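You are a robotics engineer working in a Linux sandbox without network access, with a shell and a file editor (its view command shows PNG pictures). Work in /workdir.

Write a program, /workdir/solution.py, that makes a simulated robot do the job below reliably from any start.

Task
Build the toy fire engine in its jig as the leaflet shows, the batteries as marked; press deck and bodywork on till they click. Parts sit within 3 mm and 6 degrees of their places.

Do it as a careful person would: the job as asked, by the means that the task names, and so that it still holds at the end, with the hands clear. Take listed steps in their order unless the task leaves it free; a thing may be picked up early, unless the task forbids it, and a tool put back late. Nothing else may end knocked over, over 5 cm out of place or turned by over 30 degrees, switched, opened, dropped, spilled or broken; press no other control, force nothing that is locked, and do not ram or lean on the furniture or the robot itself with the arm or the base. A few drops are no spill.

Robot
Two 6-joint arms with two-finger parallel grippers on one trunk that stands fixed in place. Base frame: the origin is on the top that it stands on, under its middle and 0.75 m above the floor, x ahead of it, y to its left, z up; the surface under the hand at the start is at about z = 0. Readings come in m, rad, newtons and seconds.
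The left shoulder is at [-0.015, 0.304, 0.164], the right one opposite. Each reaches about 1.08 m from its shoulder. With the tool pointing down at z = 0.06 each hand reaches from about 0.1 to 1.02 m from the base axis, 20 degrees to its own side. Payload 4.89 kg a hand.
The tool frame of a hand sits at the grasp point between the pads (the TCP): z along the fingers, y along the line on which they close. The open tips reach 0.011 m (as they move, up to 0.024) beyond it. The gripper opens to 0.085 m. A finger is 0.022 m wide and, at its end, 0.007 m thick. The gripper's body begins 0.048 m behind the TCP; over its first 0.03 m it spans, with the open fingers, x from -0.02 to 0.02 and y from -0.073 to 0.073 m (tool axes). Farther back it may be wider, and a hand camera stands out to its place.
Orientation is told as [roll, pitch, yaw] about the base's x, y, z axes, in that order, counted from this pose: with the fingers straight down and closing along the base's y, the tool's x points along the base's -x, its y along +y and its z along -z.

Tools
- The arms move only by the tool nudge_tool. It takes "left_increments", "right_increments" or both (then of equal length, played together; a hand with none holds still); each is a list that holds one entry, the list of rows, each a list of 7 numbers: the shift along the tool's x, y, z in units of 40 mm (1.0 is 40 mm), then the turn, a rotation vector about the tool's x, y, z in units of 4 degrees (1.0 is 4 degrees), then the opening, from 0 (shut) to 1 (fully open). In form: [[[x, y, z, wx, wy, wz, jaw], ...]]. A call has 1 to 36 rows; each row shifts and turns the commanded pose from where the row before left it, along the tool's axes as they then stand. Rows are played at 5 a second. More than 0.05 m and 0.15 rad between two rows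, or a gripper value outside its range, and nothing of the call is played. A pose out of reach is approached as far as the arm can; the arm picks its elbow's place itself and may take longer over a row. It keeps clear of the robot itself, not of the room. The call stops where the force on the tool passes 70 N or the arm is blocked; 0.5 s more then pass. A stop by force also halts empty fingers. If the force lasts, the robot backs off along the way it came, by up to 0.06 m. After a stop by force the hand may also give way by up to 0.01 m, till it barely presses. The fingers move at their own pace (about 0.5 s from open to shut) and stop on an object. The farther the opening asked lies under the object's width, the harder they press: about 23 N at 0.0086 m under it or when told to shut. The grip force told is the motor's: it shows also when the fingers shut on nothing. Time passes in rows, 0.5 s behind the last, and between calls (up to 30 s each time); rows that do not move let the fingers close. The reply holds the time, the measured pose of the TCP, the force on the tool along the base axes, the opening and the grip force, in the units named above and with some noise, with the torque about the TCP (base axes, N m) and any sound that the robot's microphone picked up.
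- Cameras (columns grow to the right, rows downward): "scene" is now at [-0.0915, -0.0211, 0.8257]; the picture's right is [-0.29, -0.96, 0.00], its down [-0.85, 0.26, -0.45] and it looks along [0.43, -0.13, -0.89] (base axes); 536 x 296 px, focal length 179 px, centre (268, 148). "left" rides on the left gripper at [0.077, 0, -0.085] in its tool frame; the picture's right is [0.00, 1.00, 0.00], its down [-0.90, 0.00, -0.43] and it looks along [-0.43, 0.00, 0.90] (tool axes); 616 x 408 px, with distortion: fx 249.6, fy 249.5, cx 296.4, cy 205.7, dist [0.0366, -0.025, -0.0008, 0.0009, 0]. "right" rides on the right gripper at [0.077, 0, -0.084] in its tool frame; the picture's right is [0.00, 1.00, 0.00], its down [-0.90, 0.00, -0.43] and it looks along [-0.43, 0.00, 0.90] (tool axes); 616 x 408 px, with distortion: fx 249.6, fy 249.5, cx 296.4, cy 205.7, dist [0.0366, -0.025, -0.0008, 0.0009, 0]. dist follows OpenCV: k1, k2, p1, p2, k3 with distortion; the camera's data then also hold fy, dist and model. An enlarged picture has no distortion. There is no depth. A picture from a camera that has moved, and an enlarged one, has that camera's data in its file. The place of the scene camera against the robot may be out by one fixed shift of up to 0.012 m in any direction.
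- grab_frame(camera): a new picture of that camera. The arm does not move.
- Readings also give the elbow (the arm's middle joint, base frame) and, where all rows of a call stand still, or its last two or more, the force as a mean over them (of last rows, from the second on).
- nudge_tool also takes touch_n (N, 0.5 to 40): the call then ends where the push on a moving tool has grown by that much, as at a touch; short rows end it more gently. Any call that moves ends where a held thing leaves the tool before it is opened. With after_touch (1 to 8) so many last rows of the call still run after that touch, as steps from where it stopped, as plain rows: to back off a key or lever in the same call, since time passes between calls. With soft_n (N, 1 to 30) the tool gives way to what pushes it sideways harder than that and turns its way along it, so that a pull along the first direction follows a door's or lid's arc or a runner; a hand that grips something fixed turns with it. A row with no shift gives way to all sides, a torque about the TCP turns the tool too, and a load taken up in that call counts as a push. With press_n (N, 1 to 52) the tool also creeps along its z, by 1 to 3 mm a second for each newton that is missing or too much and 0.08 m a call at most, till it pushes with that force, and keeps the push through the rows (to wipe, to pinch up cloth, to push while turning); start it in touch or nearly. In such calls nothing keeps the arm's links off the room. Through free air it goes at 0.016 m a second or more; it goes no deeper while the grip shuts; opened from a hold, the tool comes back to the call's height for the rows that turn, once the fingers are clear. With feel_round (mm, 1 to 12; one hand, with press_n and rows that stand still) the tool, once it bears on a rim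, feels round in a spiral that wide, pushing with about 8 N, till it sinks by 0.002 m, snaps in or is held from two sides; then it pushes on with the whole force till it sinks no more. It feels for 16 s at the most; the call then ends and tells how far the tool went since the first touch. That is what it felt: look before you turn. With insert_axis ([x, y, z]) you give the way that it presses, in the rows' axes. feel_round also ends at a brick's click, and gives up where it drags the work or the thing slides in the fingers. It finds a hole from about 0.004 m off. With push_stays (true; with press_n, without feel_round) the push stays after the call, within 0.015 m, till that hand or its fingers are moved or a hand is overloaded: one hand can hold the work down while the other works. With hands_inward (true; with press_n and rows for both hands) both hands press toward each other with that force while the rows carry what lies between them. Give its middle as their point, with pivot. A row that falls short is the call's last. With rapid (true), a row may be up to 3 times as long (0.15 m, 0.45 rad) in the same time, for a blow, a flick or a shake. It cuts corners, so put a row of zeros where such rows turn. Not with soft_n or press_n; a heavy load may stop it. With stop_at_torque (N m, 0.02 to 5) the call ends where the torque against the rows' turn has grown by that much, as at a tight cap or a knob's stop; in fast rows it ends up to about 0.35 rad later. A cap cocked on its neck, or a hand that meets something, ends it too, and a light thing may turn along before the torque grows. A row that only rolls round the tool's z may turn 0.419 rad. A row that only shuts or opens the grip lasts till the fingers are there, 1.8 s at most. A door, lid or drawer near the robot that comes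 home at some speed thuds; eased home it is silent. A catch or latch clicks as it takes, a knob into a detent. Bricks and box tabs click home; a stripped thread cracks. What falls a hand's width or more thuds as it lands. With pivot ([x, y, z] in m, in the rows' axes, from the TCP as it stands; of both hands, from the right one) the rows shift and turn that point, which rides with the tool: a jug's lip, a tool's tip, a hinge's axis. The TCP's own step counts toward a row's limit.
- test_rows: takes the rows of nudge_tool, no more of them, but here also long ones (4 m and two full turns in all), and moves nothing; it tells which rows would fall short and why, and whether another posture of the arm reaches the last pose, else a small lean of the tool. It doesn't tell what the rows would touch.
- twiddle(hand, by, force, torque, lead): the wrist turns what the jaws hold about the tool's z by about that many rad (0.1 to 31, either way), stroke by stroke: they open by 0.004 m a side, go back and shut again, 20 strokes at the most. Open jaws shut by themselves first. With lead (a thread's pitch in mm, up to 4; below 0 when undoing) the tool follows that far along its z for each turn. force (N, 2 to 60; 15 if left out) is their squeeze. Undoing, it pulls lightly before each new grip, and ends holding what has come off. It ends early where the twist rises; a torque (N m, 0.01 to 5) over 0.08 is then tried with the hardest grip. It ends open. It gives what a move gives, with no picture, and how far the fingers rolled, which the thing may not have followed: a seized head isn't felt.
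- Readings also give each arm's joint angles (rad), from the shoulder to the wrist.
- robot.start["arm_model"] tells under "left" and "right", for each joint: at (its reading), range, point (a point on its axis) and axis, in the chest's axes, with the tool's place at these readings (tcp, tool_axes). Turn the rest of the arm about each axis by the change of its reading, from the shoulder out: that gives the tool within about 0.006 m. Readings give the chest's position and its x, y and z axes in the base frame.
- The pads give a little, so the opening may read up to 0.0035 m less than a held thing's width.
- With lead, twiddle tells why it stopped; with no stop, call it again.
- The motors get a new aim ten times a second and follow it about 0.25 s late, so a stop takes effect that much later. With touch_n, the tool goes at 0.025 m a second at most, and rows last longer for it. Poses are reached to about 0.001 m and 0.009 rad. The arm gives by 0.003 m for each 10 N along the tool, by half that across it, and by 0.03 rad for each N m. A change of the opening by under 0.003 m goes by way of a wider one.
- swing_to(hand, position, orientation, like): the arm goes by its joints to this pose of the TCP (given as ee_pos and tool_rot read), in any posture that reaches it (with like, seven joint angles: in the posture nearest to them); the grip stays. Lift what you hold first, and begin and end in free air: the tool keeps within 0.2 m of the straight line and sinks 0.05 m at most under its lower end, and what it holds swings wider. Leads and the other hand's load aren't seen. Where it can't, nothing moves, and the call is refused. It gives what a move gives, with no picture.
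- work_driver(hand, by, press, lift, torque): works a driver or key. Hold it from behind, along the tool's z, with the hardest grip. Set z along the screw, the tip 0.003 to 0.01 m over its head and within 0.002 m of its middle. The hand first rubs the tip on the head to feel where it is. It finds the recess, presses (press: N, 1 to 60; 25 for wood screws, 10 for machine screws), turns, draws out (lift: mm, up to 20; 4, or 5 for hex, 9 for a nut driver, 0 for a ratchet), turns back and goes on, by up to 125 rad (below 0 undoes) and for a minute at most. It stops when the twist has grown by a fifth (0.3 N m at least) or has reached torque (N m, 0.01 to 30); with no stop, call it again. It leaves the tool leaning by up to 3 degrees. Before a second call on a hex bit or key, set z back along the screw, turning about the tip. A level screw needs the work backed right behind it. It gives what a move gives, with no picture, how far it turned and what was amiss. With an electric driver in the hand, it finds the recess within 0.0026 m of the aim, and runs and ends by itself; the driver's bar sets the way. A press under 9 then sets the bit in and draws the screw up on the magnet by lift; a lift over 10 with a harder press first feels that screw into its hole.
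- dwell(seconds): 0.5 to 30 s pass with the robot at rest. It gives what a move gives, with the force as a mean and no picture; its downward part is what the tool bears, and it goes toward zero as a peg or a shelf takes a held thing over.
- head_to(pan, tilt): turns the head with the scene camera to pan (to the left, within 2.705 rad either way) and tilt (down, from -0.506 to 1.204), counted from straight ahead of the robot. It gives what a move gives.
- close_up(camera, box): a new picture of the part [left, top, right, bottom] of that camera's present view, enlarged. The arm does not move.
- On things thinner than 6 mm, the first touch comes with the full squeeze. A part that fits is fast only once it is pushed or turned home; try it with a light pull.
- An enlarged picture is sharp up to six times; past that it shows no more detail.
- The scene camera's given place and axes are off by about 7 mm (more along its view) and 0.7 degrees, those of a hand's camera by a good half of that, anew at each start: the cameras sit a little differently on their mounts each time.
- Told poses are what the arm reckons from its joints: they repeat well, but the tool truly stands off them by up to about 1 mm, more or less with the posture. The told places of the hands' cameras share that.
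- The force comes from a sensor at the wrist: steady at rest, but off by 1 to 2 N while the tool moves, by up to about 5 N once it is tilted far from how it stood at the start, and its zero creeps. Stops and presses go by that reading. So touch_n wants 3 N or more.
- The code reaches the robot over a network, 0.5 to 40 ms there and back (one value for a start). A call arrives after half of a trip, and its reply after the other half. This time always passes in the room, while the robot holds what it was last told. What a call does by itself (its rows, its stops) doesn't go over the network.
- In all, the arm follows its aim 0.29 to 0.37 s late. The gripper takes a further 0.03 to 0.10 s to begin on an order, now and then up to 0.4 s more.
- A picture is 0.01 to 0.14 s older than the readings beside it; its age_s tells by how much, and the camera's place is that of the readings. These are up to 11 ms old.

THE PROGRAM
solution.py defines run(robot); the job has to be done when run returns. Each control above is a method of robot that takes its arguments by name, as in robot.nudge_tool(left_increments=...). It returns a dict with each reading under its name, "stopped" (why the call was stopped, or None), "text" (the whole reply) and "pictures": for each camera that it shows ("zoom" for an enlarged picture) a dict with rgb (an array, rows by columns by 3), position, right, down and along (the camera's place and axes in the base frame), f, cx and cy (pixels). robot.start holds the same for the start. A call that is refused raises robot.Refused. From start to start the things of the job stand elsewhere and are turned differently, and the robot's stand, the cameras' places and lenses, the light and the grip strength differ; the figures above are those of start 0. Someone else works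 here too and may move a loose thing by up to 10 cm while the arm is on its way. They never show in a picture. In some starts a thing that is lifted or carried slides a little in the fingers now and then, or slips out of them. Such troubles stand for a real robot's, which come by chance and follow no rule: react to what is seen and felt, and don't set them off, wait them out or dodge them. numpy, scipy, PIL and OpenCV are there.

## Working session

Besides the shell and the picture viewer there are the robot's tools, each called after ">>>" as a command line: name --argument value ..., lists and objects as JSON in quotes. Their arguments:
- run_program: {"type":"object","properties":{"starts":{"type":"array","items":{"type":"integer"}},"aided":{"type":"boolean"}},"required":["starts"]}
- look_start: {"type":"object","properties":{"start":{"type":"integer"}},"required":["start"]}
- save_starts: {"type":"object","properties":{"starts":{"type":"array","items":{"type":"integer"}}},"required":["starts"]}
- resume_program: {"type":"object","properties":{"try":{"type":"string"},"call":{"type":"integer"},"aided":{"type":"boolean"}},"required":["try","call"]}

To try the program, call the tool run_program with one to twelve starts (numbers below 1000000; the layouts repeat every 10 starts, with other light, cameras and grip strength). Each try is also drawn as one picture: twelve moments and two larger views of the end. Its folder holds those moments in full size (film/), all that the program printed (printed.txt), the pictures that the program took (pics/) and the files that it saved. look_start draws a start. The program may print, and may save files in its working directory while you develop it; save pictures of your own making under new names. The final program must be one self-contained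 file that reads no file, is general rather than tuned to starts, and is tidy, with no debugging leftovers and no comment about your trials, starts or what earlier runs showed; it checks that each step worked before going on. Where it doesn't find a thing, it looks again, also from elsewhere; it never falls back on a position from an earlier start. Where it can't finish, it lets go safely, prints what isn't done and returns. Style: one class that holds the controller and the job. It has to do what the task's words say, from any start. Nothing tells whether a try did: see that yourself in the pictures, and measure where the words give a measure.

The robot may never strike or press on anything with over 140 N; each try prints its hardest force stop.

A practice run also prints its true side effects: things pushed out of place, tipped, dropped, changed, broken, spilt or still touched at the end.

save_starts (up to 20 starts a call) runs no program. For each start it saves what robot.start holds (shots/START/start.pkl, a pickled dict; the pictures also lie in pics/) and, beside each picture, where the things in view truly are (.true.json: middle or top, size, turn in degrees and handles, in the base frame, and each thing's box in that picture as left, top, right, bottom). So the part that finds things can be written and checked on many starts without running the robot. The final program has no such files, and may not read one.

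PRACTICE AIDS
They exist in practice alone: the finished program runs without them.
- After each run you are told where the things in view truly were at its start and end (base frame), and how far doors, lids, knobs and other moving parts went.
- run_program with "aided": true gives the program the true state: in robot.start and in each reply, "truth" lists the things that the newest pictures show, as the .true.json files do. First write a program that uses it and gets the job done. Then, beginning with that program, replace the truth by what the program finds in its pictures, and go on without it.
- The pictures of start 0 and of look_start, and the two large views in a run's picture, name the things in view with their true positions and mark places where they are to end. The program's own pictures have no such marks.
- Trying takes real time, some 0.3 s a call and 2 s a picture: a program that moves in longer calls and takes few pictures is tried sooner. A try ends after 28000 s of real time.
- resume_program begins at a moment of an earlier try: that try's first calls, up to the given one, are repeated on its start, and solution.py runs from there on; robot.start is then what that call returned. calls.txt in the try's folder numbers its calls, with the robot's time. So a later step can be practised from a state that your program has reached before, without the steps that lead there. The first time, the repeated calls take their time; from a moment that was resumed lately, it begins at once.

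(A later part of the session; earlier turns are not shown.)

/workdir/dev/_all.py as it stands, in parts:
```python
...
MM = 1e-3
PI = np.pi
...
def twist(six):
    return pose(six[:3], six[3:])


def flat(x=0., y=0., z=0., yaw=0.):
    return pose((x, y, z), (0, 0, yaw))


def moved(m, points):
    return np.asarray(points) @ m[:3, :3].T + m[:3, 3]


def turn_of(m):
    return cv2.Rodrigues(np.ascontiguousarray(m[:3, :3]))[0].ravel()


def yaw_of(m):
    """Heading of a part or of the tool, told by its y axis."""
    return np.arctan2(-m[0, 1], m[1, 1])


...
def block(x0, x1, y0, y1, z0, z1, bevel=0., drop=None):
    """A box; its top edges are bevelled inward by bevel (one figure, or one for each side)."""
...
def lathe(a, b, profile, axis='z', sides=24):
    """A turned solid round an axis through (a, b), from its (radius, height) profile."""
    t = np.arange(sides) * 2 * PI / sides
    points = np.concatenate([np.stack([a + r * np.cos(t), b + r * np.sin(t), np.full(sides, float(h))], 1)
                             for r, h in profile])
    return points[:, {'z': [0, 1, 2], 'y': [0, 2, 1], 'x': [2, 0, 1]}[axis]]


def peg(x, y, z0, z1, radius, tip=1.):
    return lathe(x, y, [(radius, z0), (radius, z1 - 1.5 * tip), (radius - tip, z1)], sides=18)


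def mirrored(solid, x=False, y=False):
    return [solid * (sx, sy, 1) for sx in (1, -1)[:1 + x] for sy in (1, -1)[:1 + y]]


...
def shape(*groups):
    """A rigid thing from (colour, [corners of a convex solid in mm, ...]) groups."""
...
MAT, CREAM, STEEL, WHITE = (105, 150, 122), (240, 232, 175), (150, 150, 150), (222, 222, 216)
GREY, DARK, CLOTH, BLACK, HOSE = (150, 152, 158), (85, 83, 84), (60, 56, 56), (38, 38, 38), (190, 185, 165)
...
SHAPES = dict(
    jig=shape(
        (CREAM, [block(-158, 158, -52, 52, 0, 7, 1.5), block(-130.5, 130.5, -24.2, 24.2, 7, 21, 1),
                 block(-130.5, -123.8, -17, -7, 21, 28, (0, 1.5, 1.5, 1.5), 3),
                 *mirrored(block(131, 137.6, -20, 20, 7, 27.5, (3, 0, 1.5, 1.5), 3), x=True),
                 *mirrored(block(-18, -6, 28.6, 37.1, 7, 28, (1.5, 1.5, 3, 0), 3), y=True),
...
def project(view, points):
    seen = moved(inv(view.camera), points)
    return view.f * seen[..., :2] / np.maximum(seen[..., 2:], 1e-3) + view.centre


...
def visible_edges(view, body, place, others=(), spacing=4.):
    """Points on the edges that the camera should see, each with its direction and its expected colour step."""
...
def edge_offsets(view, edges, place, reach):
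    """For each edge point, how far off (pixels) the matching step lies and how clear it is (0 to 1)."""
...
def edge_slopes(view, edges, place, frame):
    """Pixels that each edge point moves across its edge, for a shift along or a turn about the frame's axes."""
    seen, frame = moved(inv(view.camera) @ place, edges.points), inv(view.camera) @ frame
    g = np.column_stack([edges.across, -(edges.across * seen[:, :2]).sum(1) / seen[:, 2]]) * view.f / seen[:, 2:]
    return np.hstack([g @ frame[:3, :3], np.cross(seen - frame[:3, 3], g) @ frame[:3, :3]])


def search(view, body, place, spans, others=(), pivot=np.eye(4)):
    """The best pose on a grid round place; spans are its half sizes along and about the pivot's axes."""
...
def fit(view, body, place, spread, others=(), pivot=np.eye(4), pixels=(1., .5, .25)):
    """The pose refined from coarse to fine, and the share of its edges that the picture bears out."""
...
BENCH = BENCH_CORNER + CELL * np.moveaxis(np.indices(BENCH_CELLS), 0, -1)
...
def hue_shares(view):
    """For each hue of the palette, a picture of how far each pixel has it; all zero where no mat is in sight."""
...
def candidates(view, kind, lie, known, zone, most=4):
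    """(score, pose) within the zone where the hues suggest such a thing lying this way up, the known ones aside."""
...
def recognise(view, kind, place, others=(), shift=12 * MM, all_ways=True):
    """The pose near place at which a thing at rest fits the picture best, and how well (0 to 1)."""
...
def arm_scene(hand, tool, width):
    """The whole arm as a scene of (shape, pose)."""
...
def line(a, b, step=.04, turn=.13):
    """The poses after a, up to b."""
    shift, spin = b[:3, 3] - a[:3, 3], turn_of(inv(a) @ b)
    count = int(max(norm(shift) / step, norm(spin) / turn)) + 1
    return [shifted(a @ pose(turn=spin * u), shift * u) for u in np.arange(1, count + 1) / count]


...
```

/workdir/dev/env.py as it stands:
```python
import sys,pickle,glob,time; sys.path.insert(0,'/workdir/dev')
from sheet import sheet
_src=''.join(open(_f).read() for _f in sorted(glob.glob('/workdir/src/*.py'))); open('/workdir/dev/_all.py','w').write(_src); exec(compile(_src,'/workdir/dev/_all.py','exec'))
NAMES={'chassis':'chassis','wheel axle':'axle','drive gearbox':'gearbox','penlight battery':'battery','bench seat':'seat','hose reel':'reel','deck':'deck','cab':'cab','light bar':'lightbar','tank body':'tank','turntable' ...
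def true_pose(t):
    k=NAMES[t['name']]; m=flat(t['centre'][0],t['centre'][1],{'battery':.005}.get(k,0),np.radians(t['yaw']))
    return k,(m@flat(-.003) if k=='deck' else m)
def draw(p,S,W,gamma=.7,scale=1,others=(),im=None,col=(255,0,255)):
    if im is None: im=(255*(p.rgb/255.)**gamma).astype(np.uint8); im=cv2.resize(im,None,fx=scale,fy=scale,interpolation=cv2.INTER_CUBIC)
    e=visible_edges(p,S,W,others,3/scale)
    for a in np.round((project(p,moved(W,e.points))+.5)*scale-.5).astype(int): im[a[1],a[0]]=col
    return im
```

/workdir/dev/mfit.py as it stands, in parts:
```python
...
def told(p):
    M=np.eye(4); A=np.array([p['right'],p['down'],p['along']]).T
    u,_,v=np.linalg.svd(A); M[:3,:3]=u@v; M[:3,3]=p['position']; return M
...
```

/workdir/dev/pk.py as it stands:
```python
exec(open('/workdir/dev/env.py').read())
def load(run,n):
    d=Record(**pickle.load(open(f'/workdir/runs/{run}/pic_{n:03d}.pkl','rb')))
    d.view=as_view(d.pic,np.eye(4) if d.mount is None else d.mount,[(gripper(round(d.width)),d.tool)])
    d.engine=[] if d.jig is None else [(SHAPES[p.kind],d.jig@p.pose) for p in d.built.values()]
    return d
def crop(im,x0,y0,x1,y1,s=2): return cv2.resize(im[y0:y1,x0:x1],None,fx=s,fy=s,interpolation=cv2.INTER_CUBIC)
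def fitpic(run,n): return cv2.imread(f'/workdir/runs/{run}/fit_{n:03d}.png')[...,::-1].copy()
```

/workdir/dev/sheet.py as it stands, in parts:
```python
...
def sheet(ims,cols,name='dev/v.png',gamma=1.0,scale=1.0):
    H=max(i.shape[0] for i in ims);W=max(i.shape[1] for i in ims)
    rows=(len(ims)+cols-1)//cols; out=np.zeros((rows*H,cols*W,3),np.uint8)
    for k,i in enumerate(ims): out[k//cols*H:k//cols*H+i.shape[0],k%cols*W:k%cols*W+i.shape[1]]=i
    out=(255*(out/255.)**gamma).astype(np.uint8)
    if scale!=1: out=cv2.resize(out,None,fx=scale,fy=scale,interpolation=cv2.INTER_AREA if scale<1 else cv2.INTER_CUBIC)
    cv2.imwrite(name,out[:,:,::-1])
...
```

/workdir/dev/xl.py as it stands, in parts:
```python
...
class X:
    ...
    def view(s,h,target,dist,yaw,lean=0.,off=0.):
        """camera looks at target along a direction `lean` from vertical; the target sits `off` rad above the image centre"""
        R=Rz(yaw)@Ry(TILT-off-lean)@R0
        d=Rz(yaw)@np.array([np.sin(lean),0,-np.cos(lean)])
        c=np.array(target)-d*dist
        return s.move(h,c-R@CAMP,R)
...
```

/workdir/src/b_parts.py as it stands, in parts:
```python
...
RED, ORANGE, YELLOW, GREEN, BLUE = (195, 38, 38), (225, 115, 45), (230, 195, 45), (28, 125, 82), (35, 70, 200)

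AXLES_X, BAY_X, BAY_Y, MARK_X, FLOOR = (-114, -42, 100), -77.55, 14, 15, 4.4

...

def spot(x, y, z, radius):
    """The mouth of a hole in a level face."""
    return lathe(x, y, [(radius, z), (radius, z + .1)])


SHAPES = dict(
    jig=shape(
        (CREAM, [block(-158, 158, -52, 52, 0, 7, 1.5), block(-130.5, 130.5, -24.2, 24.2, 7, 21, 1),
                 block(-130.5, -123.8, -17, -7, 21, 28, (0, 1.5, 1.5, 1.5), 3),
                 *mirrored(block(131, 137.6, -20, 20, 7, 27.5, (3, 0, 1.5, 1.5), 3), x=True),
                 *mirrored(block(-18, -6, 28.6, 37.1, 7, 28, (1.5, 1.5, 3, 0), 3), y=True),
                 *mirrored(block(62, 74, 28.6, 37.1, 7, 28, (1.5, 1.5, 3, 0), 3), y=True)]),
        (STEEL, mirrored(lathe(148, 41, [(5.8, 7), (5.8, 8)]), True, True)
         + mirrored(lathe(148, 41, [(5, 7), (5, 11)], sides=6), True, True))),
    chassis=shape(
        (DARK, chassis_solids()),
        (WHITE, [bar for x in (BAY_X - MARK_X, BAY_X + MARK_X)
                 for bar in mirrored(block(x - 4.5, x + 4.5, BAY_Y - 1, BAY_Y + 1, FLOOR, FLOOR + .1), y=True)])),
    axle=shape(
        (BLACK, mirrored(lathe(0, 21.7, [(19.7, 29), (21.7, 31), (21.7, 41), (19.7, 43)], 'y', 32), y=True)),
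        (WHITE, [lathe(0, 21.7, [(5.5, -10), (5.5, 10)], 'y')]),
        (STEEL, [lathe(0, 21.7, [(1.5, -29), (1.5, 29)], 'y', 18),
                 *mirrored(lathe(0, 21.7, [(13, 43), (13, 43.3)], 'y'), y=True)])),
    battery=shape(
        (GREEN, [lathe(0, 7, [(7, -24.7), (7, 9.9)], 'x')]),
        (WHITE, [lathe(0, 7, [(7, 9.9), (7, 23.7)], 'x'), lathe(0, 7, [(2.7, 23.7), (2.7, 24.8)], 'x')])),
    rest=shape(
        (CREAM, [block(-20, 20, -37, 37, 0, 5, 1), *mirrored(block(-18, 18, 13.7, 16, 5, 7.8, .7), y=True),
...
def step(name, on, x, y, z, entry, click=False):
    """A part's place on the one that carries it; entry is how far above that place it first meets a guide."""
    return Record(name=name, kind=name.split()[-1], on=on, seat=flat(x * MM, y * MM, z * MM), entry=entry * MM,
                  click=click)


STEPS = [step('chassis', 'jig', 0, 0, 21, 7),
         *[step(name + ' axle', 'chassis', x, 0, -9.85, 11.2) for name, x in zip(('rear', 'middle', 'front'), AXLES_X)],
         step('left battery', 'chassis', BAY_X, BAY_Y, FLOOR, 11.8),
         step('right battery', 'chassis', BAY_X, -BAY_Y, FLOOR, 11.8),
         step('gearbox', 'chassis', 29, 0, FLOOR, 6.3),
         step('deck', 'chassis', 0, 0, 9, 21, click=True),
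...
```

View /workdir/dev/v.png

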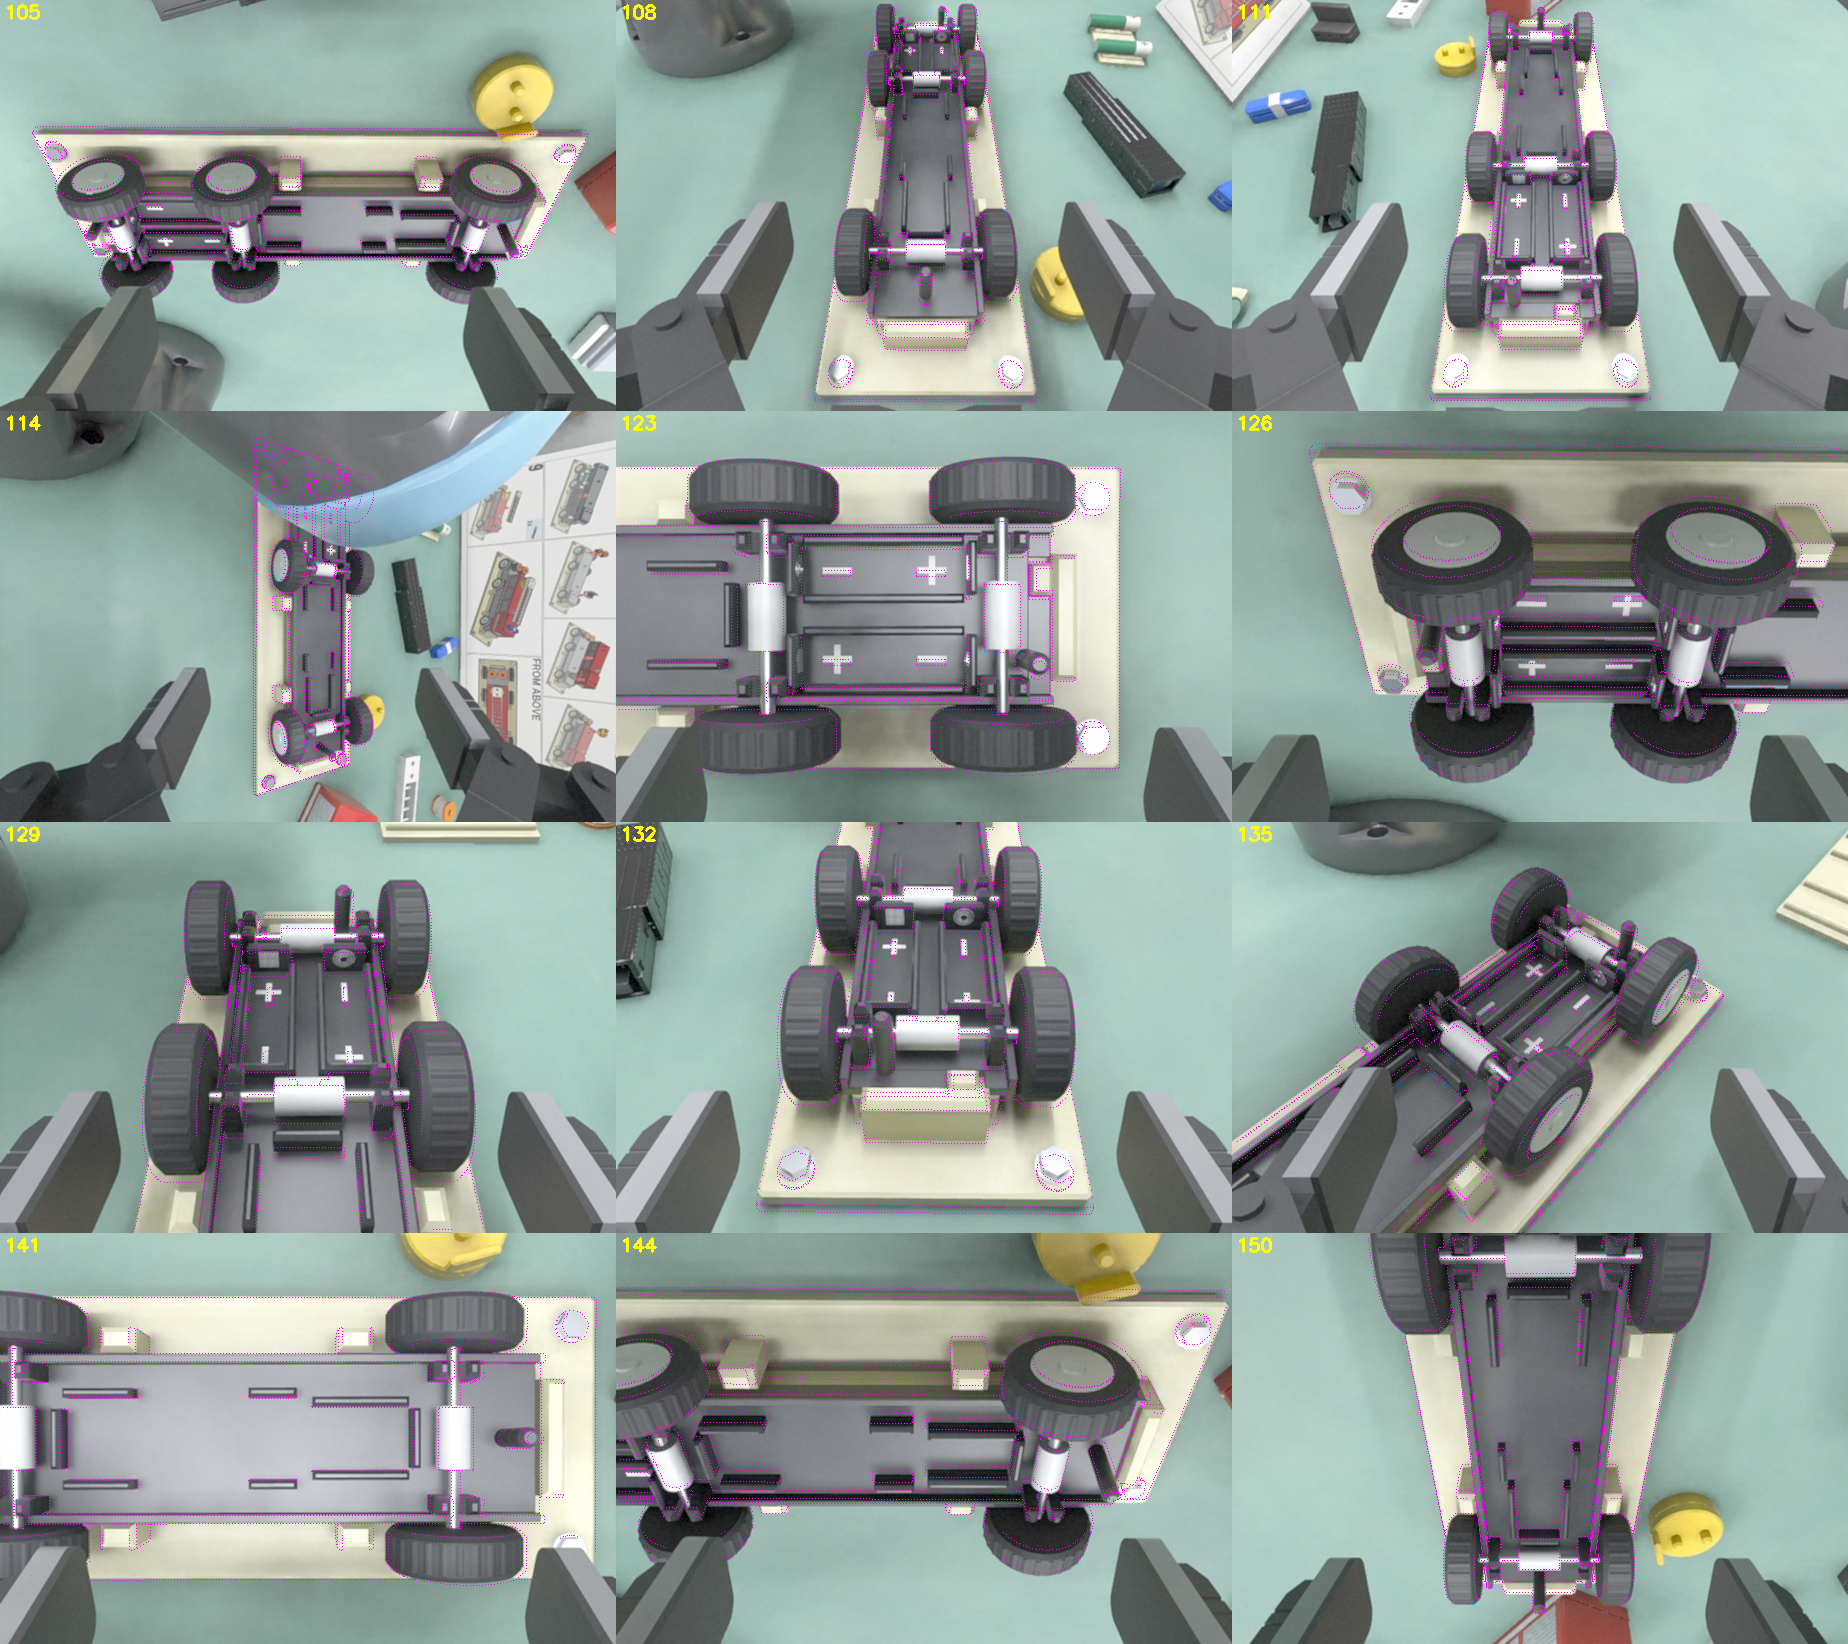

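```bash
cd /workdir && cat > dev/ba.py <<'E'
exec(open('/workdir/dev/pk.py').read())
from scipy.spatial import cKDTree
def bundle(views,build,P0,sig,jig,mount,reaches=(8,5,3,2,2),per_view=(.0004,.001),msig=(.005,.01),jsig=(.003,.003,1e-6,.01),extra=None):
    """build(P)->groups in the jig frame; returns P, jig, mount, per-view corrections"""
    names=list(P0); n=len(names); nv=len(views)
    x=np.concatenate([[P0[k] for k in names],np.zeros(10+6*nv)]); x0=x.copy()
    s=np.array([sig.get(k,sig.get('*',1.)) for k in names]+[msig[0]]*3+[msig[1]]*3+list(jsig)+([per_view[0]]*3+[per_view[1]]*3)*nv)
    P=lambda x:Record(**dict(zip(names,x[:n])))
    cor=lambda x:np.concatenate([c for _,g in build(P(x)) for c in g])*MM
    def poses(x,i): return views[i].told@mount@twist(x[n:n+6])@twist(x[n+10+6*i:n+16+6*i]), jig@flat(*x[n+6:n+10])
    for R in reaches:
        S=shape(*build(P(x))); I=np.eye(len(x)); dC=np.array([(cor(x+.01*I[k])-S.corners)/.01 for k in range(n)]).reshape(n,-1,3)
        off=np.cumsum([0]+[len(so.corners) for so in S.solids])
        E=np.concatenate([o+cKDTree(so.corners).query(so.edges)[1] for o,so in zip(off,S.solids)])
        A,B=S.corners[E[:,0]],S.corners[E[:,1]]; JJ,rr,ww,vi=[],[],[],[]
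        for i,v in enumerate(views):
            v.camera,W=poses(x,i); e=visible_edges(v,S,W,extra or ())
            if len(e.weight)<8: continue
            o,c=edge_offsets(v,e,W,R); d=B-A; J=np.zeros((len(o),len(x)))
            u=((e.points@d.T)-(A*d).sum(1))/(d*d).sum(1); uc=np.clip(u,0,1)
            dist=(e.points**2).sum(1)[:,None]-2*e.points@A.T+(A*A).sum(1)-(2*u*uc-uc*uc)*(d*d).sum(1); k=dist.argmin(1); u=u[np.arange(len(k)),k][:,None]
            sl=edge_slopes(v,e,W,W)
            J[:,:n]=((dC[:,E[k,0]]*(1-u)+dC[:,E[k,1]]*u)*sl[:,:3]).sum(-1).T
            J[:,n:n+6]=J[:,n+10+6*i:n+16+6*i]=-edge_slopes(v,e,W,v.camera); J[:,n+6:n+10]=sl[:,[0,1,2,5]]
            JJ.append(J); rr.append(o); ww.append(e.weight*c*.1); vi+=[i]*len(o)
        J,r,w=np.concatenate(JJ),np.concatenate(rr),np.concatenate(ww); dx=np.zeros(len(x))
        for it in range(5):
            k=w/(1+((r-J@dx)/(R*.5))**2)**2; H=J.T@(J*k[:,None])+np.diag(1/s**2); dx=np.linalg.solve(H,J.T@(k*r)-(x-x0)/s**2)
        x+=dx
    sd=np.sqrt(np.diag(inv(H))); res=r-J@dx; vi=np.array(vi)
    print('res',[round(float(np.average(np.minimum(np.abs(res[vi==i]),2),weights=w[vi==i])),2) for i in np.unique(vi)])
    print(' '.join(f'{k}={x[i]:.2f}({sd[i]:.1f})' for i,k in enumerate(names)))
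    M=mount@twist(x[n:n+6]); W=jig@flat(*x[n+6:n+10]); pv=x[n+10:].reshape(-1,6)
    print('mount',np.round(M[:3,3]/MM,2),np.round(np.degrees(turn_of(M)),2),'jig',np.round(W[:3,3]/MM,2),round(np.degrees(yaw_of(W)),2),'view rms',np.round(pv[:,:3].std(0)/MM,2),np.round(np.degrees(pv[:,3:].std(0)),2))
    for i,v in enumerate(views): v.camera=poses(x,i)[0]
    return P(x),W,M,shape(*build(P(x)))
def at(groups,m): return [(c,[moved(m,np.array(s)*MM)/MM for s in g]) for c,g in groups]
def groups_of(kind,m=np.eye(4)): return [(so.colour,[moved(m,so.corners)/MM]) for so in SHAPES[kind].solids]
def ortho(v,M,z,x0,x1,y0,y1,k,gamma=.6,tick=10,plane='z'):
    X,Y=np.meshgrid(x0+(np.arange(int((x1-x0)*k))+.5)/k,y1-(np.arange(int((y1-y0)*k))+.5)/k)
    Z=np.full_like(X,z); P=np.stack({'z':[X,Y,Z],'y':[X,Z,Y],'x':[Z,X,Y]}[plane],-1)
    q=project(v,moved(M,P*MM)).astype(np.float32)
    im=cv2.remap((255*(v.rgb/255.)**gamma).astype(np.uint8),q[...,0],q[...,1],cv2.INTER_CUBIC); ov=im.copy()
    for x in range(int(np.ceil(x0/tick))*tick,int(x1),tick):
        cv2.line(ov,(int((x-x0)*k),0),(int((x-x0)*k),im.shape[0]),(0,0,255),1); cv2.putText(im,str(x),(int((x-x0)*k)+1,10),0,.35,(255,255,0))
    for y in range(int(np.ceil(y0/tick))*tick,int(y1),tick):
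        cv2.line(ov,(0,int((y1-y)*k)),(im.shape[1],int((y1-y)*k)),(0,0,255),1); cv2.putText(im,str(y),(0,int((y1-y)*k)-1),0,.35,(255,255,0))
    return cv2.addWeighted(im,.8,ov,.2,0)
E
cat > dev/b1.py <<'E'
exec(open('/workdir/dev/ba.py').read())
def jig_groups(p):
    return [(CREAM,[block(-p.L,p.L,-p.W,p.W,0,p.H,p.bv),block(-p.pl,p.pl,-p.pw,p.pw,5,p.top,1),
        block(-130.5,p.kx,p.ky0,p.ky1,20,p.kz,(0,1.5,1.5,1.5),3),
        *mirrored(block(p.e0,p.e1,-p.ew,p.ew,5,p.ez,(3,0,1.5,1.5),3),x=True),
        *mirrored(block(p.s0,p.s1,p.sy0,p.sy1,5,p.sz,(1.5,1.5,3,0),3),y=True),*mirrored(block(p.s2,p.s3,p.sy0,p.sy1,5,p.sz,(1.5,1.5,3,0),3),y=True)]),
        (STEEL,mirrored(lathe(p.bx,p.by,[(p.br,5),(p.br,p.H+1)]),True,True))]
def chassis_groups(p):
    F=p.F
    S=[block(-123,p.cl,-p.ci,p.ci,0,F),block(-p.cl,-123,-6,p.ci,0,F),block(-p.cl,-123,-p.ci,-18,0,F),peg(p.p1x,p.p1y,3,p.pz,p.pr),peg(p.p2x,0,3,p.pz,p.pr),
       block(p.g0,p.g1,-10,10,3,p.gz),block(p.g2,p.g3,-10,10,3,p.gz)]
    O=[block(-p.cl,p.cl,p.ci,p.cw,0,p.ch),block(-28,-5,p.gy0,p.gy1,3,p.gz),block(32,48,p.gy0,p.gy1,3,p.gz),block(53,86,p.gy2,p.gy3,3,p.gz)]
    for x in (p.a1,p.a2,p.a3):
        O+=[block(x-7,x+7,p.fy0,p.fy1,3,10.35),block(x-p.fo,x-p.fi,p.fy0,p.fy1,3,p.fz,(.5,2.5,1.5,1.5),2.2),block(x+p.fi,x+p.fo,p.fy0,p.fy1,3,p.fz,(2.5,.5,1.5,1.5),2.2)]
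    for s in (1,-1):
        O+=[block(p.BX-25,p.BX+25,p.BY+s*p.r0,p.BY+s*p.r1,3,p.rz),block(p.BX+s*p.w0,p.BX+s*p.w1,p.BY-8,p.BY+8,3,p.wz)]
    return [(DARK,S+[h for o in O for h in mirrored(o,y=True)]),(WHITE,[b for x in (p.MX-p.Md,p.MX+p.Md) for b in mirrored(block(x-p.ml,x+p.ml,p.MY-p.mw,p.MY+p.mw,F,F+.1),y=True)])]
def axle_groups(p):
    return [(BLACK,mirrored(lathe(0,0,[(p.R-p.wc,p.y0),(p.R,p.y0+p.wc),(p.R,p.y1-p.wc),(p.R-p.wc,p.y1)],'y',32),y=True)),(WHITE,[lathe(0,0,[(p.sr,-p.sl),(p.sr,p.sl)],'y')]),
            (STEEL,[lathe(0,0,[(p.rr,-30),(p.rr,30)],'y',18),*mirrored(lathe(0,0,[(p.hr,40),(p.hr,p.y1+.3)],'y'),y=True)])]
def build(p):
    C=flat(p.cx*MM,p.cy*MM,p.top*MM,p.cyaw*MM)
    return jig_groups(p)+at(chassis_groups(p),C)+[g for x,y in ((p.x1,p.u1),(p.x2,p.u2),(p.x3,p.u3)) for g in at(axle_groups(p),C@flat(x*MM,y*MM,p.az*MM))]
P0=dict(L=158,W=52,H=7.5,bv=1.5,pl=130.5,pw=24.2,top=22,kx=-123.8,ky0=-17,ky1=-7,kz=29,e0=131,e1=137.6,ew=20,ez=28.5,s0=-18,s1=-6,s2=62,s3=74,sy0=28.6,sy1=37.1,sz=29,bx=148,by=41,br=5.8,
 F=4.4,cl=130,cw=28,ci=25.3,ch=9,p1x=-122,p1y=14,p2x=119,pz=30,pr=3.1,g0=-31.7,g1=-28.7,g2=86.7,g3=89.7,gz=10.7,gy0=13.7,gy1=16.7,gy2=10.7,gy3=13.7,a1=-114,a2=-42,a3=100,fy0=19,fy1=24.4,fi=2.4,fo=7,fz=21.5,
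 BX=-77.55,BY=14,r0=7.55,r1=10.5,rz=9.1,w0=25.8,w1=27.3,wz=16.2,MX=-77.55,Md=15,ml=4.5,mw=1,MY=14,R=21.7,wc=2,y0=29,y1=43,sr=5.5,sl=10,rr=1.5,hr=13,cx=0,cy=0,cyaw=0,x1=-114,x2=-42,x3=100,u1=0,u2=0,u3=0,az=11.85)
if __name__=='__main__':
    D=[load('010_start2',int(f[-7:-4])) for f in sorted(glob.glob('/workdir/runs/010_start2/pic_*.pkl'))]
    for d in D: d.view.hidden_by=arm_scene('right',d.tool,d.width)
    V=[d.view for d in D]
    p,W,M,S=bundle(V,build,P0,{'*':1.,'cyaw':5},D[0].jig,D[0].mount)
    pickle.dump((vars(p),W,M,[v.camera for v in V]),open('/workdir/dev/b1.pkl','wb'))
    sheet([draw(V[i],S,W,.6,1.4) for i in (1,7,8,10,13,14)],2)
E
export OMP_NUM_THREADS=2; time python dev/b1.py
```

```text
res [0.41, 0.53, 0.49, 0.48, 0.43, 0.51, 0.49, 0.45, 0.5, 0.41, 0.47, 0.53, 0.53, 0.41, 0.5, 0.4, 0.39, 0.52, 0.56, 0.5]
L=157.89(0.2) W=52.08(0.1) H=7.56(0.2) bv=-0.03(0.1) pl=130.79(0.4) pw=24.28(0.9) top=22.97(0.2) kx=-123.60(0.3) ky0=-17.16(0.4) ky1=-6.98(0.4) kz=29.39(0.5) e0=131.13(0.2) e1=139.23(0.2) ew=19.90(0.2) ez=28.28(0.3) s0=-18.03(0.2) s1=-5.94(0.2) s2=61.91(0.3) s3=73.95(0.3) sy0=28.69(0.1) sy1=36.85(0.3) sz=30.01(0.3) bx=148.37(0.4) by=41.10(0.3) br=5.43(0.3) F=3.97(0.2) cl=129.59(0.2) cw=27.82(0.1) ci=25.01(0.0) ch=8.64(0.2) p1x=-121.81(0.2) p1y=14.04(0.2) p2x=118.76(0.2) pz=29.29(0.3) pr=2.89(0.1) g0=-30.18(0.2) g1=-28.81(0.2) g2=87.79(0.3) g3=89.46(0.4) gz=9.69(0.3) gy0=14.76(0.1) gy1=16.60(0.2) gy2=11.64(0.1) gy3=13.55(0.2) a1=-113.92(0.2) a2=-42.05(0.2) a3=99.79(0.2) fy0=19.10(0.1) fy1=24.34(0.1) fi=2.30(0.1) fo=6.89(0.1) fz=20.97(0.2) BX=-77.38(0.1) BY=13.73(0.1) r0=8.74(0.1) r1=10.34(0.1) rz=8.62(0.2) w0=26.70(0.1) w1=28.48(0.2) wz=15.69(0.2) MX=-77.46(0.2) Md=14.97(0.1) ml=4.71(0.1) mw=1.15(0.1) MY=13.98(0.1) R=21.74(0.1) wc=2.08(0.1) y0=29.18(0.1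) y1=42.89(0.1) sr=5.68(0.1) sl=10.25(0.1) rr=1.10(0.1) hr=13.43(0.1) cx=-0.57(0.1) cy=-0.49(0.0) cyaw=3.12(0.4) x1=-113.48(0.2) x2=-42.32(0.1) x3=99.76(0.2) u1=0.38(0.1) u2=0.62(0.0) u3=0.06(0.1) az=11.83(0.2)
mount [-0.25  1.11 -0.74] [-0.1   0.17 -0.1 ] jig [ 274.24 -579.73    0.  ] -90.07 view rms [0.11 0.15 0.18] [0.01 0.01 0.01]
real	0m21.969s
user	0m34.259s
sys	0m4.939s
```

View /workdir/dev/v.png

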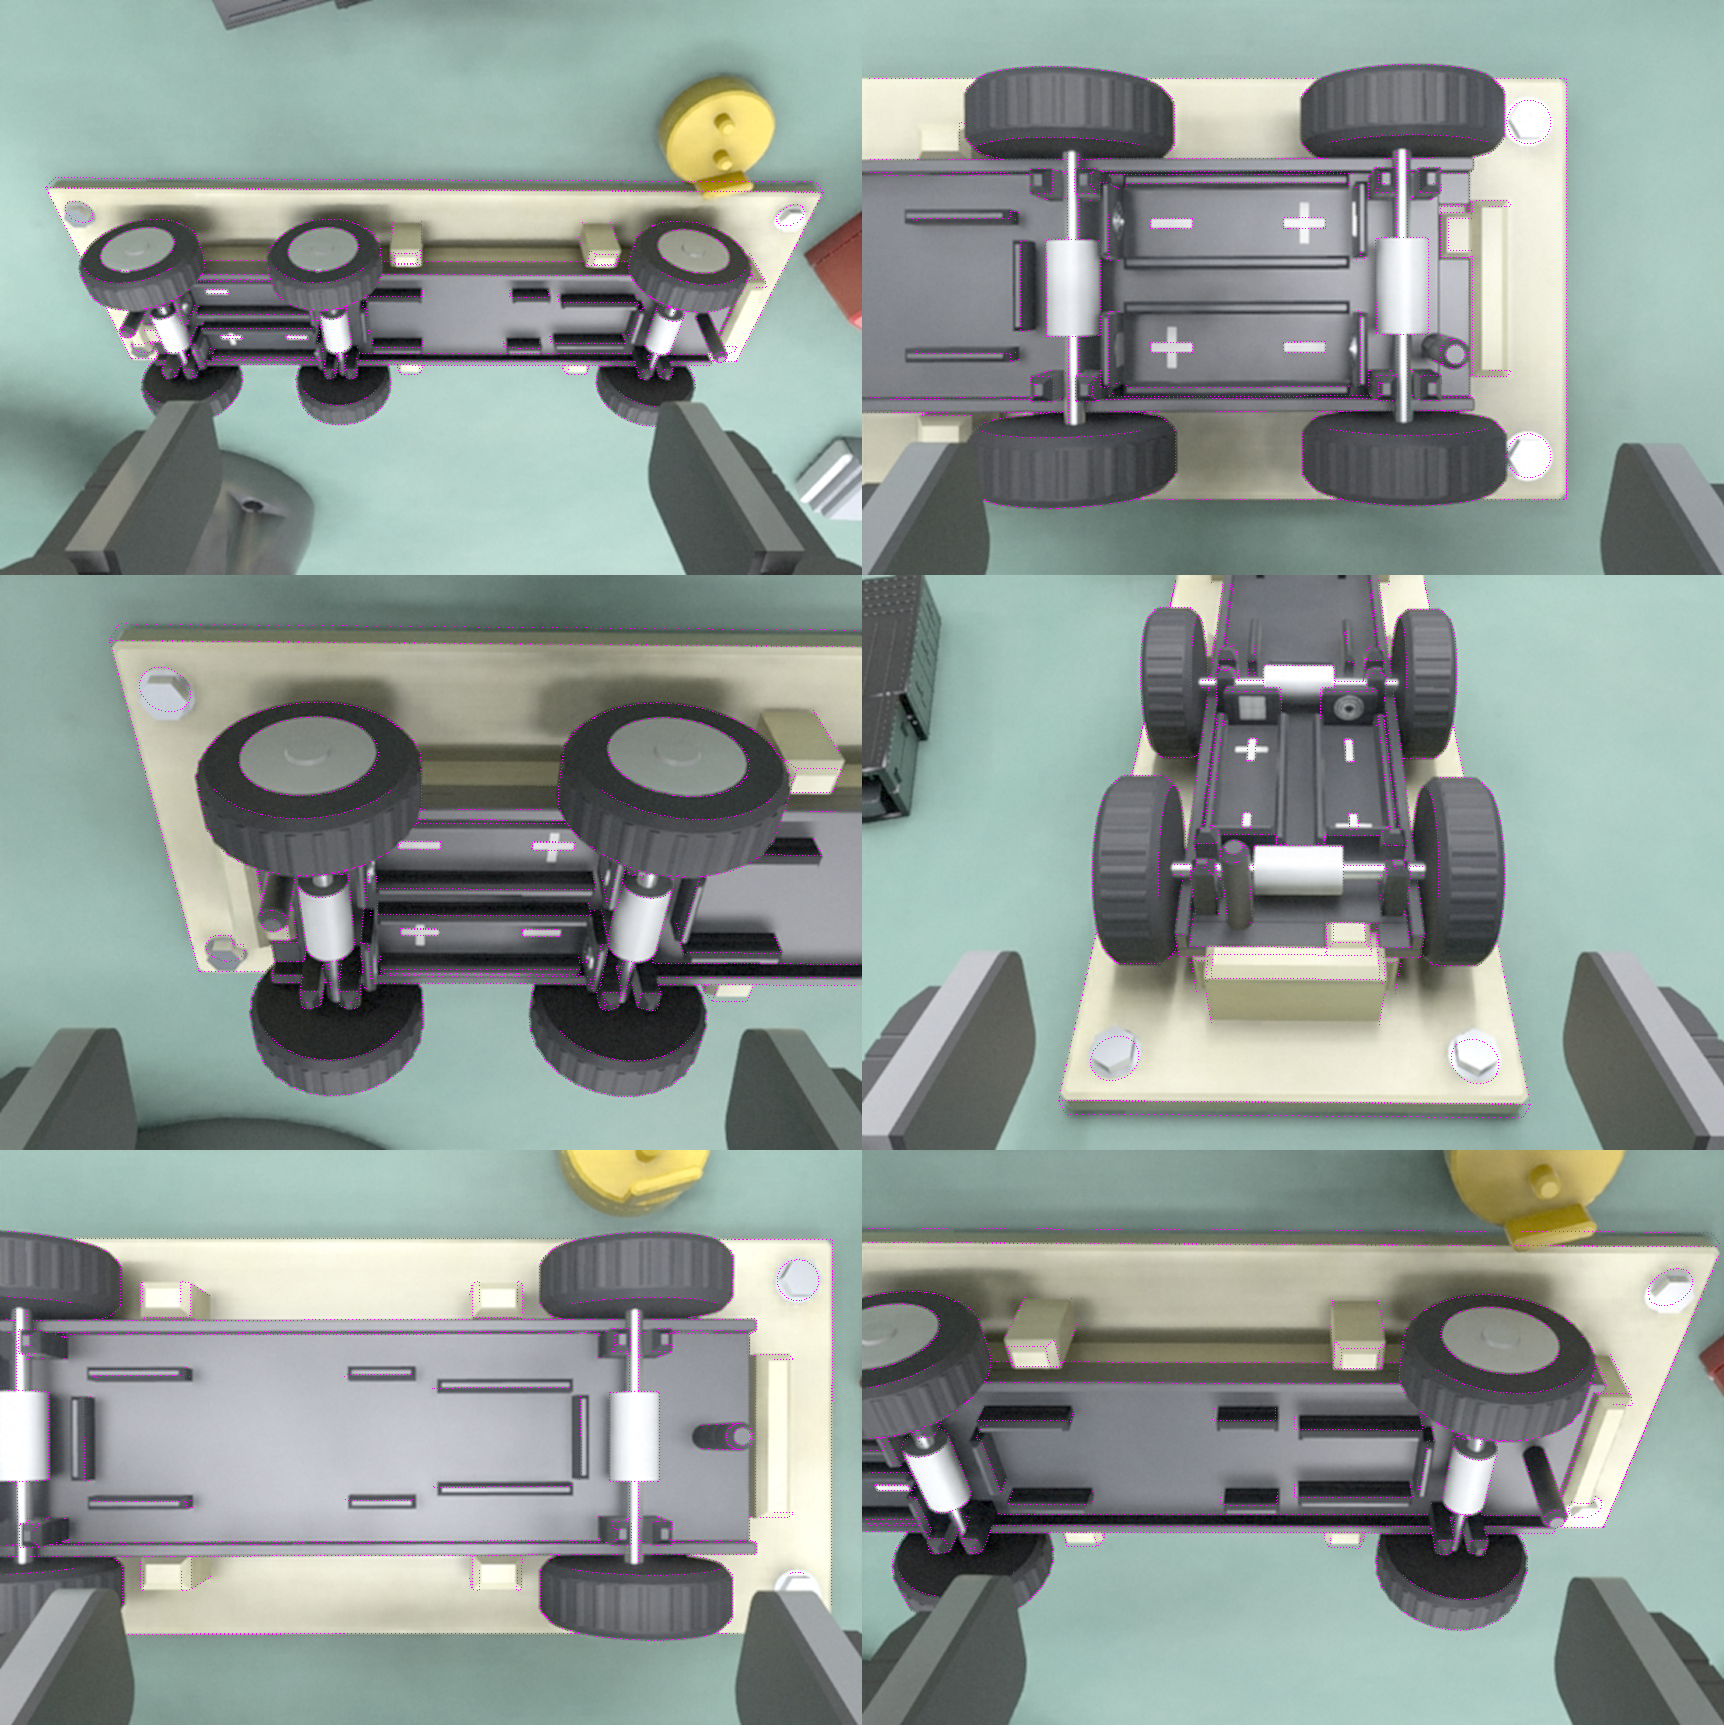

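```bash
cd /workdir && python - <<'E'
p='src/b_parts.py'; s=open(p).read()
i=s.index('AXLES_X, BAY_X'); j=s.index('def spot(')
s=s[:i]+'''AXLES_X, BAY_X, BAY_Y, MARK_X, FLOOR = (-114, -42, 100), -77.5, 14, 15, 4


def chassis_solids():
    solids = [block(-123, 130, -25.1, 25.1, 0, FLOOR), block(-130, -123, -6, 25.1, 0, FLOOR),
              block(-130, -123, -25.1, -18, 0, FLOOR), peg(-122, 14, FLOOR, 29.7, 3), peg(119, 0, FLOOR, 29.7, 3),
              block(-31.7, -28.7, -10, 10, FLOOR, 10, (.3, 1, .3, .3), 1.5),
              block(86.7, 89.7, -10, 10, FLOOR, 10, (1, .3, .3, .3), 1.5)]
    one_side = [block(-130, 130, 25.1, 28, 0, 8.8),
                *[block(x0, x1, y, y + 3, FLOOR, 10, (.3, .3, 1, .3), 1.5)
                  for x0, x1, y in ((-28, -5, 13.7), (32, 48, 13.7), (53, 86, 10.7))],
                block(BAY_X - 25, BAY_X + 25, BAY_Y + 7.6, BAY_Y + 10.5, FLOOR, 8.8, (.3, .3, 1, .3), 1.5),
                block(BAY_X - 25, BAY_X + 25, BAY_Y - 10.6, BAY_Y - 7.7, FLOOR, 8.8, (.3, .3, .3, 1), 1.5),
                block(BAY_X + 25.7, BAY_X + 28.7, BAY_Y - 8, BAY_Y + 8, FLOOR, 15.9, (1, .3, .3, .3), 1.5),
                block(BAY_X - 28.7, BAY_X - 25.7, BAY_Y - 8, BAY_Y + 8, FLOOR, 15.9, (.3, 1, .3, .3), 1.5)]
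    for x in AXLES_X:
        one_side += [block(x - 7, x + 7, 19, 24.4, FLOOR, 10.4),
                     block(x - 7, x - 2.3, 19, 24.4, FLOOR, 21.2, (.5, 2.2, 1.3, 1.3), 2.2),
                     block(x + 2.3, x + 7, 19, 24.4, FLOOR, 21.2, (2.2, .5, 1.3, 1.3), 2.2)]
    return solids + [half for solid in one_side for half in mirrored(solid, y=True)]


'''+s[j:]
i=s.index('    jig=shape('); j=s.index('    rest=shape(')
s=s[:i]+'''    jig=shape(
        (CREAM, [block(-158, 158, -52, 52, 0, 7.3), block(-130.7, 130.7, -24.2, 24.2, 7, 22, 1),
                 block(-130.7, -123.7, -17.2, -6.9, 21, 29, (0, 1.5, 1.5, 1.5), 3),
                 *mirrored(block(130.9, 139, -20, 20, 7, 29, (3, 1, 1.5, 1.5), 3), x=True),
                 *mirrored(block(-18, -6, 28.7, 36.8, 7, 29.3, (1.5, 1.5, 3, 0), 3), y=True),
                 *mirrored(block(62, 74, 28.7, 36.8, 7, 29.3, (1.5, 1.5, 3, 0), 3), y=True)]),
        (STEEL, mirrored(lathe(148.3, 41, [(5.7, 7), (5.7, 8.5)]), True, True))),
    chassis=shape(
        (DARK, chassis_solids()),
        (WHITE, [bar for x in (BAY_X - MARK_X, BAY_X + MARK_X)
                 for bar in mirrored(block(x - 4.7, x + 4.7, BAY_Y - 1.1, BAY_Y + 1.1, FLOOR, FLOOR + .1), y=True)])),
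    axle=shape(
        (BLACK, mirrored(lathe(0, 21.7, [(19.7, 29), (21.7, 31), (21.7, 41), (19.7, 43)], 'y', 32), y=True)),
        (WHITE, [lathe(0, 21.7, [(5.6, -10.2), (5.6, 10.2)], 'y')]),
        (STEEL, [lathe(0, 21.7, [(1.5, -29), (1.5, 29)], 'y', 18),
                 *mirrored(lathe(0, 21.7, [(13.4, 43), (13.4, 43.3)], 'y'), y=True)])),
    battery=shape(
        (GREEN, [lathe(0, 7, [(7, -24.7), (7, 9.9)], 'x')]),
        (WHITE, [lathe(0, 7, [(7, 9.9), (7, 23.7)], 'x')]),
        (STEEL, [lathe(0, 7, [(5.6, -24.9), (5.6, -24.7)], 'x'), lathe(0, 7, [(2.7, 23.7), (2.7, 25)], 'x')])),
'''+s[j:]
s=s.replace("step('chassis', 'jig', 0, 0, 21, 7)","step('chassis', 'jig', 0, 0, 22, 7.3)").replace("x, 0, -9.85, 11.2)","x, 0, -9.8, 10.8)").replace("FLOOR, 11.8)","FLOOR, 11.9)").replace("29, 0, FLOOR, 6.3)","29, 0, FLOOR, 6)")
open(p,'w').write(s)
E
cat > dev/j1.py <<'E'
exec(open('/workdir/dev/pk.py').read())
d=load('009_start4',4); v=d.view; v.hidden_by=arm_scene('right',d.tool,85); v.shares=hue_shares(v)
zone=BENCH[...,0]<.64
for c,W in candidates(v,'jig',flat(),[],zone): W2,q=recognise(v,'jig',W); print(round(c,2),np.round(W[:2,3],3),np.round(W2[:2,3],3),round(yaw_of(W2),2),round(q,2))
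px=project(v,np.array([[.275,-.28,.02],[.24,-.2,.007],[.2,-.1,0]])).astype(int); print([v.rgb[y,x] for x,y in px],[{h:round(float(s[y,x]),2) for h,s in v.shares.items() if s[y,x]>.05} for x,y in px])
for run,ns in (('009_start4',(11,14,17)),('009_start2',(8,11,14))):
    for n in ns:
        d=load(run,n); o=[]
        for turn in (0,PI):
            W,q=fit(d.view,SHAPES['jig'],search(d.view,SHAPES['jig'],d.jig@flat(yaw=turn),(.018,.018,0,0,0,.04)),(.01,.01,.01,.02,.02,.03),pixels=(2,1,.5)); o+=[np.round(W[:3,3]/MM,1),round(q,2)]
        print(run,n,*o)
sheet([(255*(load('009_start4',11).view.rgb/255.)).astype(np.uint8),load('009_start2',8).view.rgb],2)
E
export OMP_NUM_THREADS=1; python dev/j1.py
```

```text
0.77 [ 0.276 -0.276] [ 0.276 -0.276] -1.57 0.4
0.56 [ 0.588 -0.255] [ 0.588 -0.254] -1.56 0.19
0.55 [0.363 0.057] [0.361 0.044] -1.57 0.11
0.45 [ 0.588 -0.399] [ 0.589 -0.39 ] 1.58 0.19
[array([223, 238, 232], dtype=uint8), array([220, 236, 218], dtype=uint8), array([128, 173, 156], dtype=uint8)] [{'pale': 0.86, 'cream': 0.14}, {'pale': 0.57, 'cream': 0.43}, {'mat': 1.0}]
009_start4 11 [283.  771.4 -11.6] 0.36 [283.  771.4 -11.7] 0.36
009_start4 14 [283.1 766.7 -12.3] 0.36 [283.1 766.8 -12.3] 0.35
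009_start4 17 [287.  771.  -12.4] 0.36 [287.2 752.3 -12.4] 0.36
009_start2 8 [ 2.728e+02 -5.801e+02 -5.000e-01] 0.61 [ 2.728e+02 -5.801e+02 -5.000e-01] 0.56
009_start2 11 [ 2.743e+02 -5.809e+02 -4.000e-01] 0.62 [ 2.743e+02 -5.809e+02 -4.000e-01] 0.58
009_start2 14 [ 2.734e+02 -5.781e+02 -3.000e-01] 0.61 [ 2.735e+02 -5.781e+02 -3.000e-01] 0.58
```

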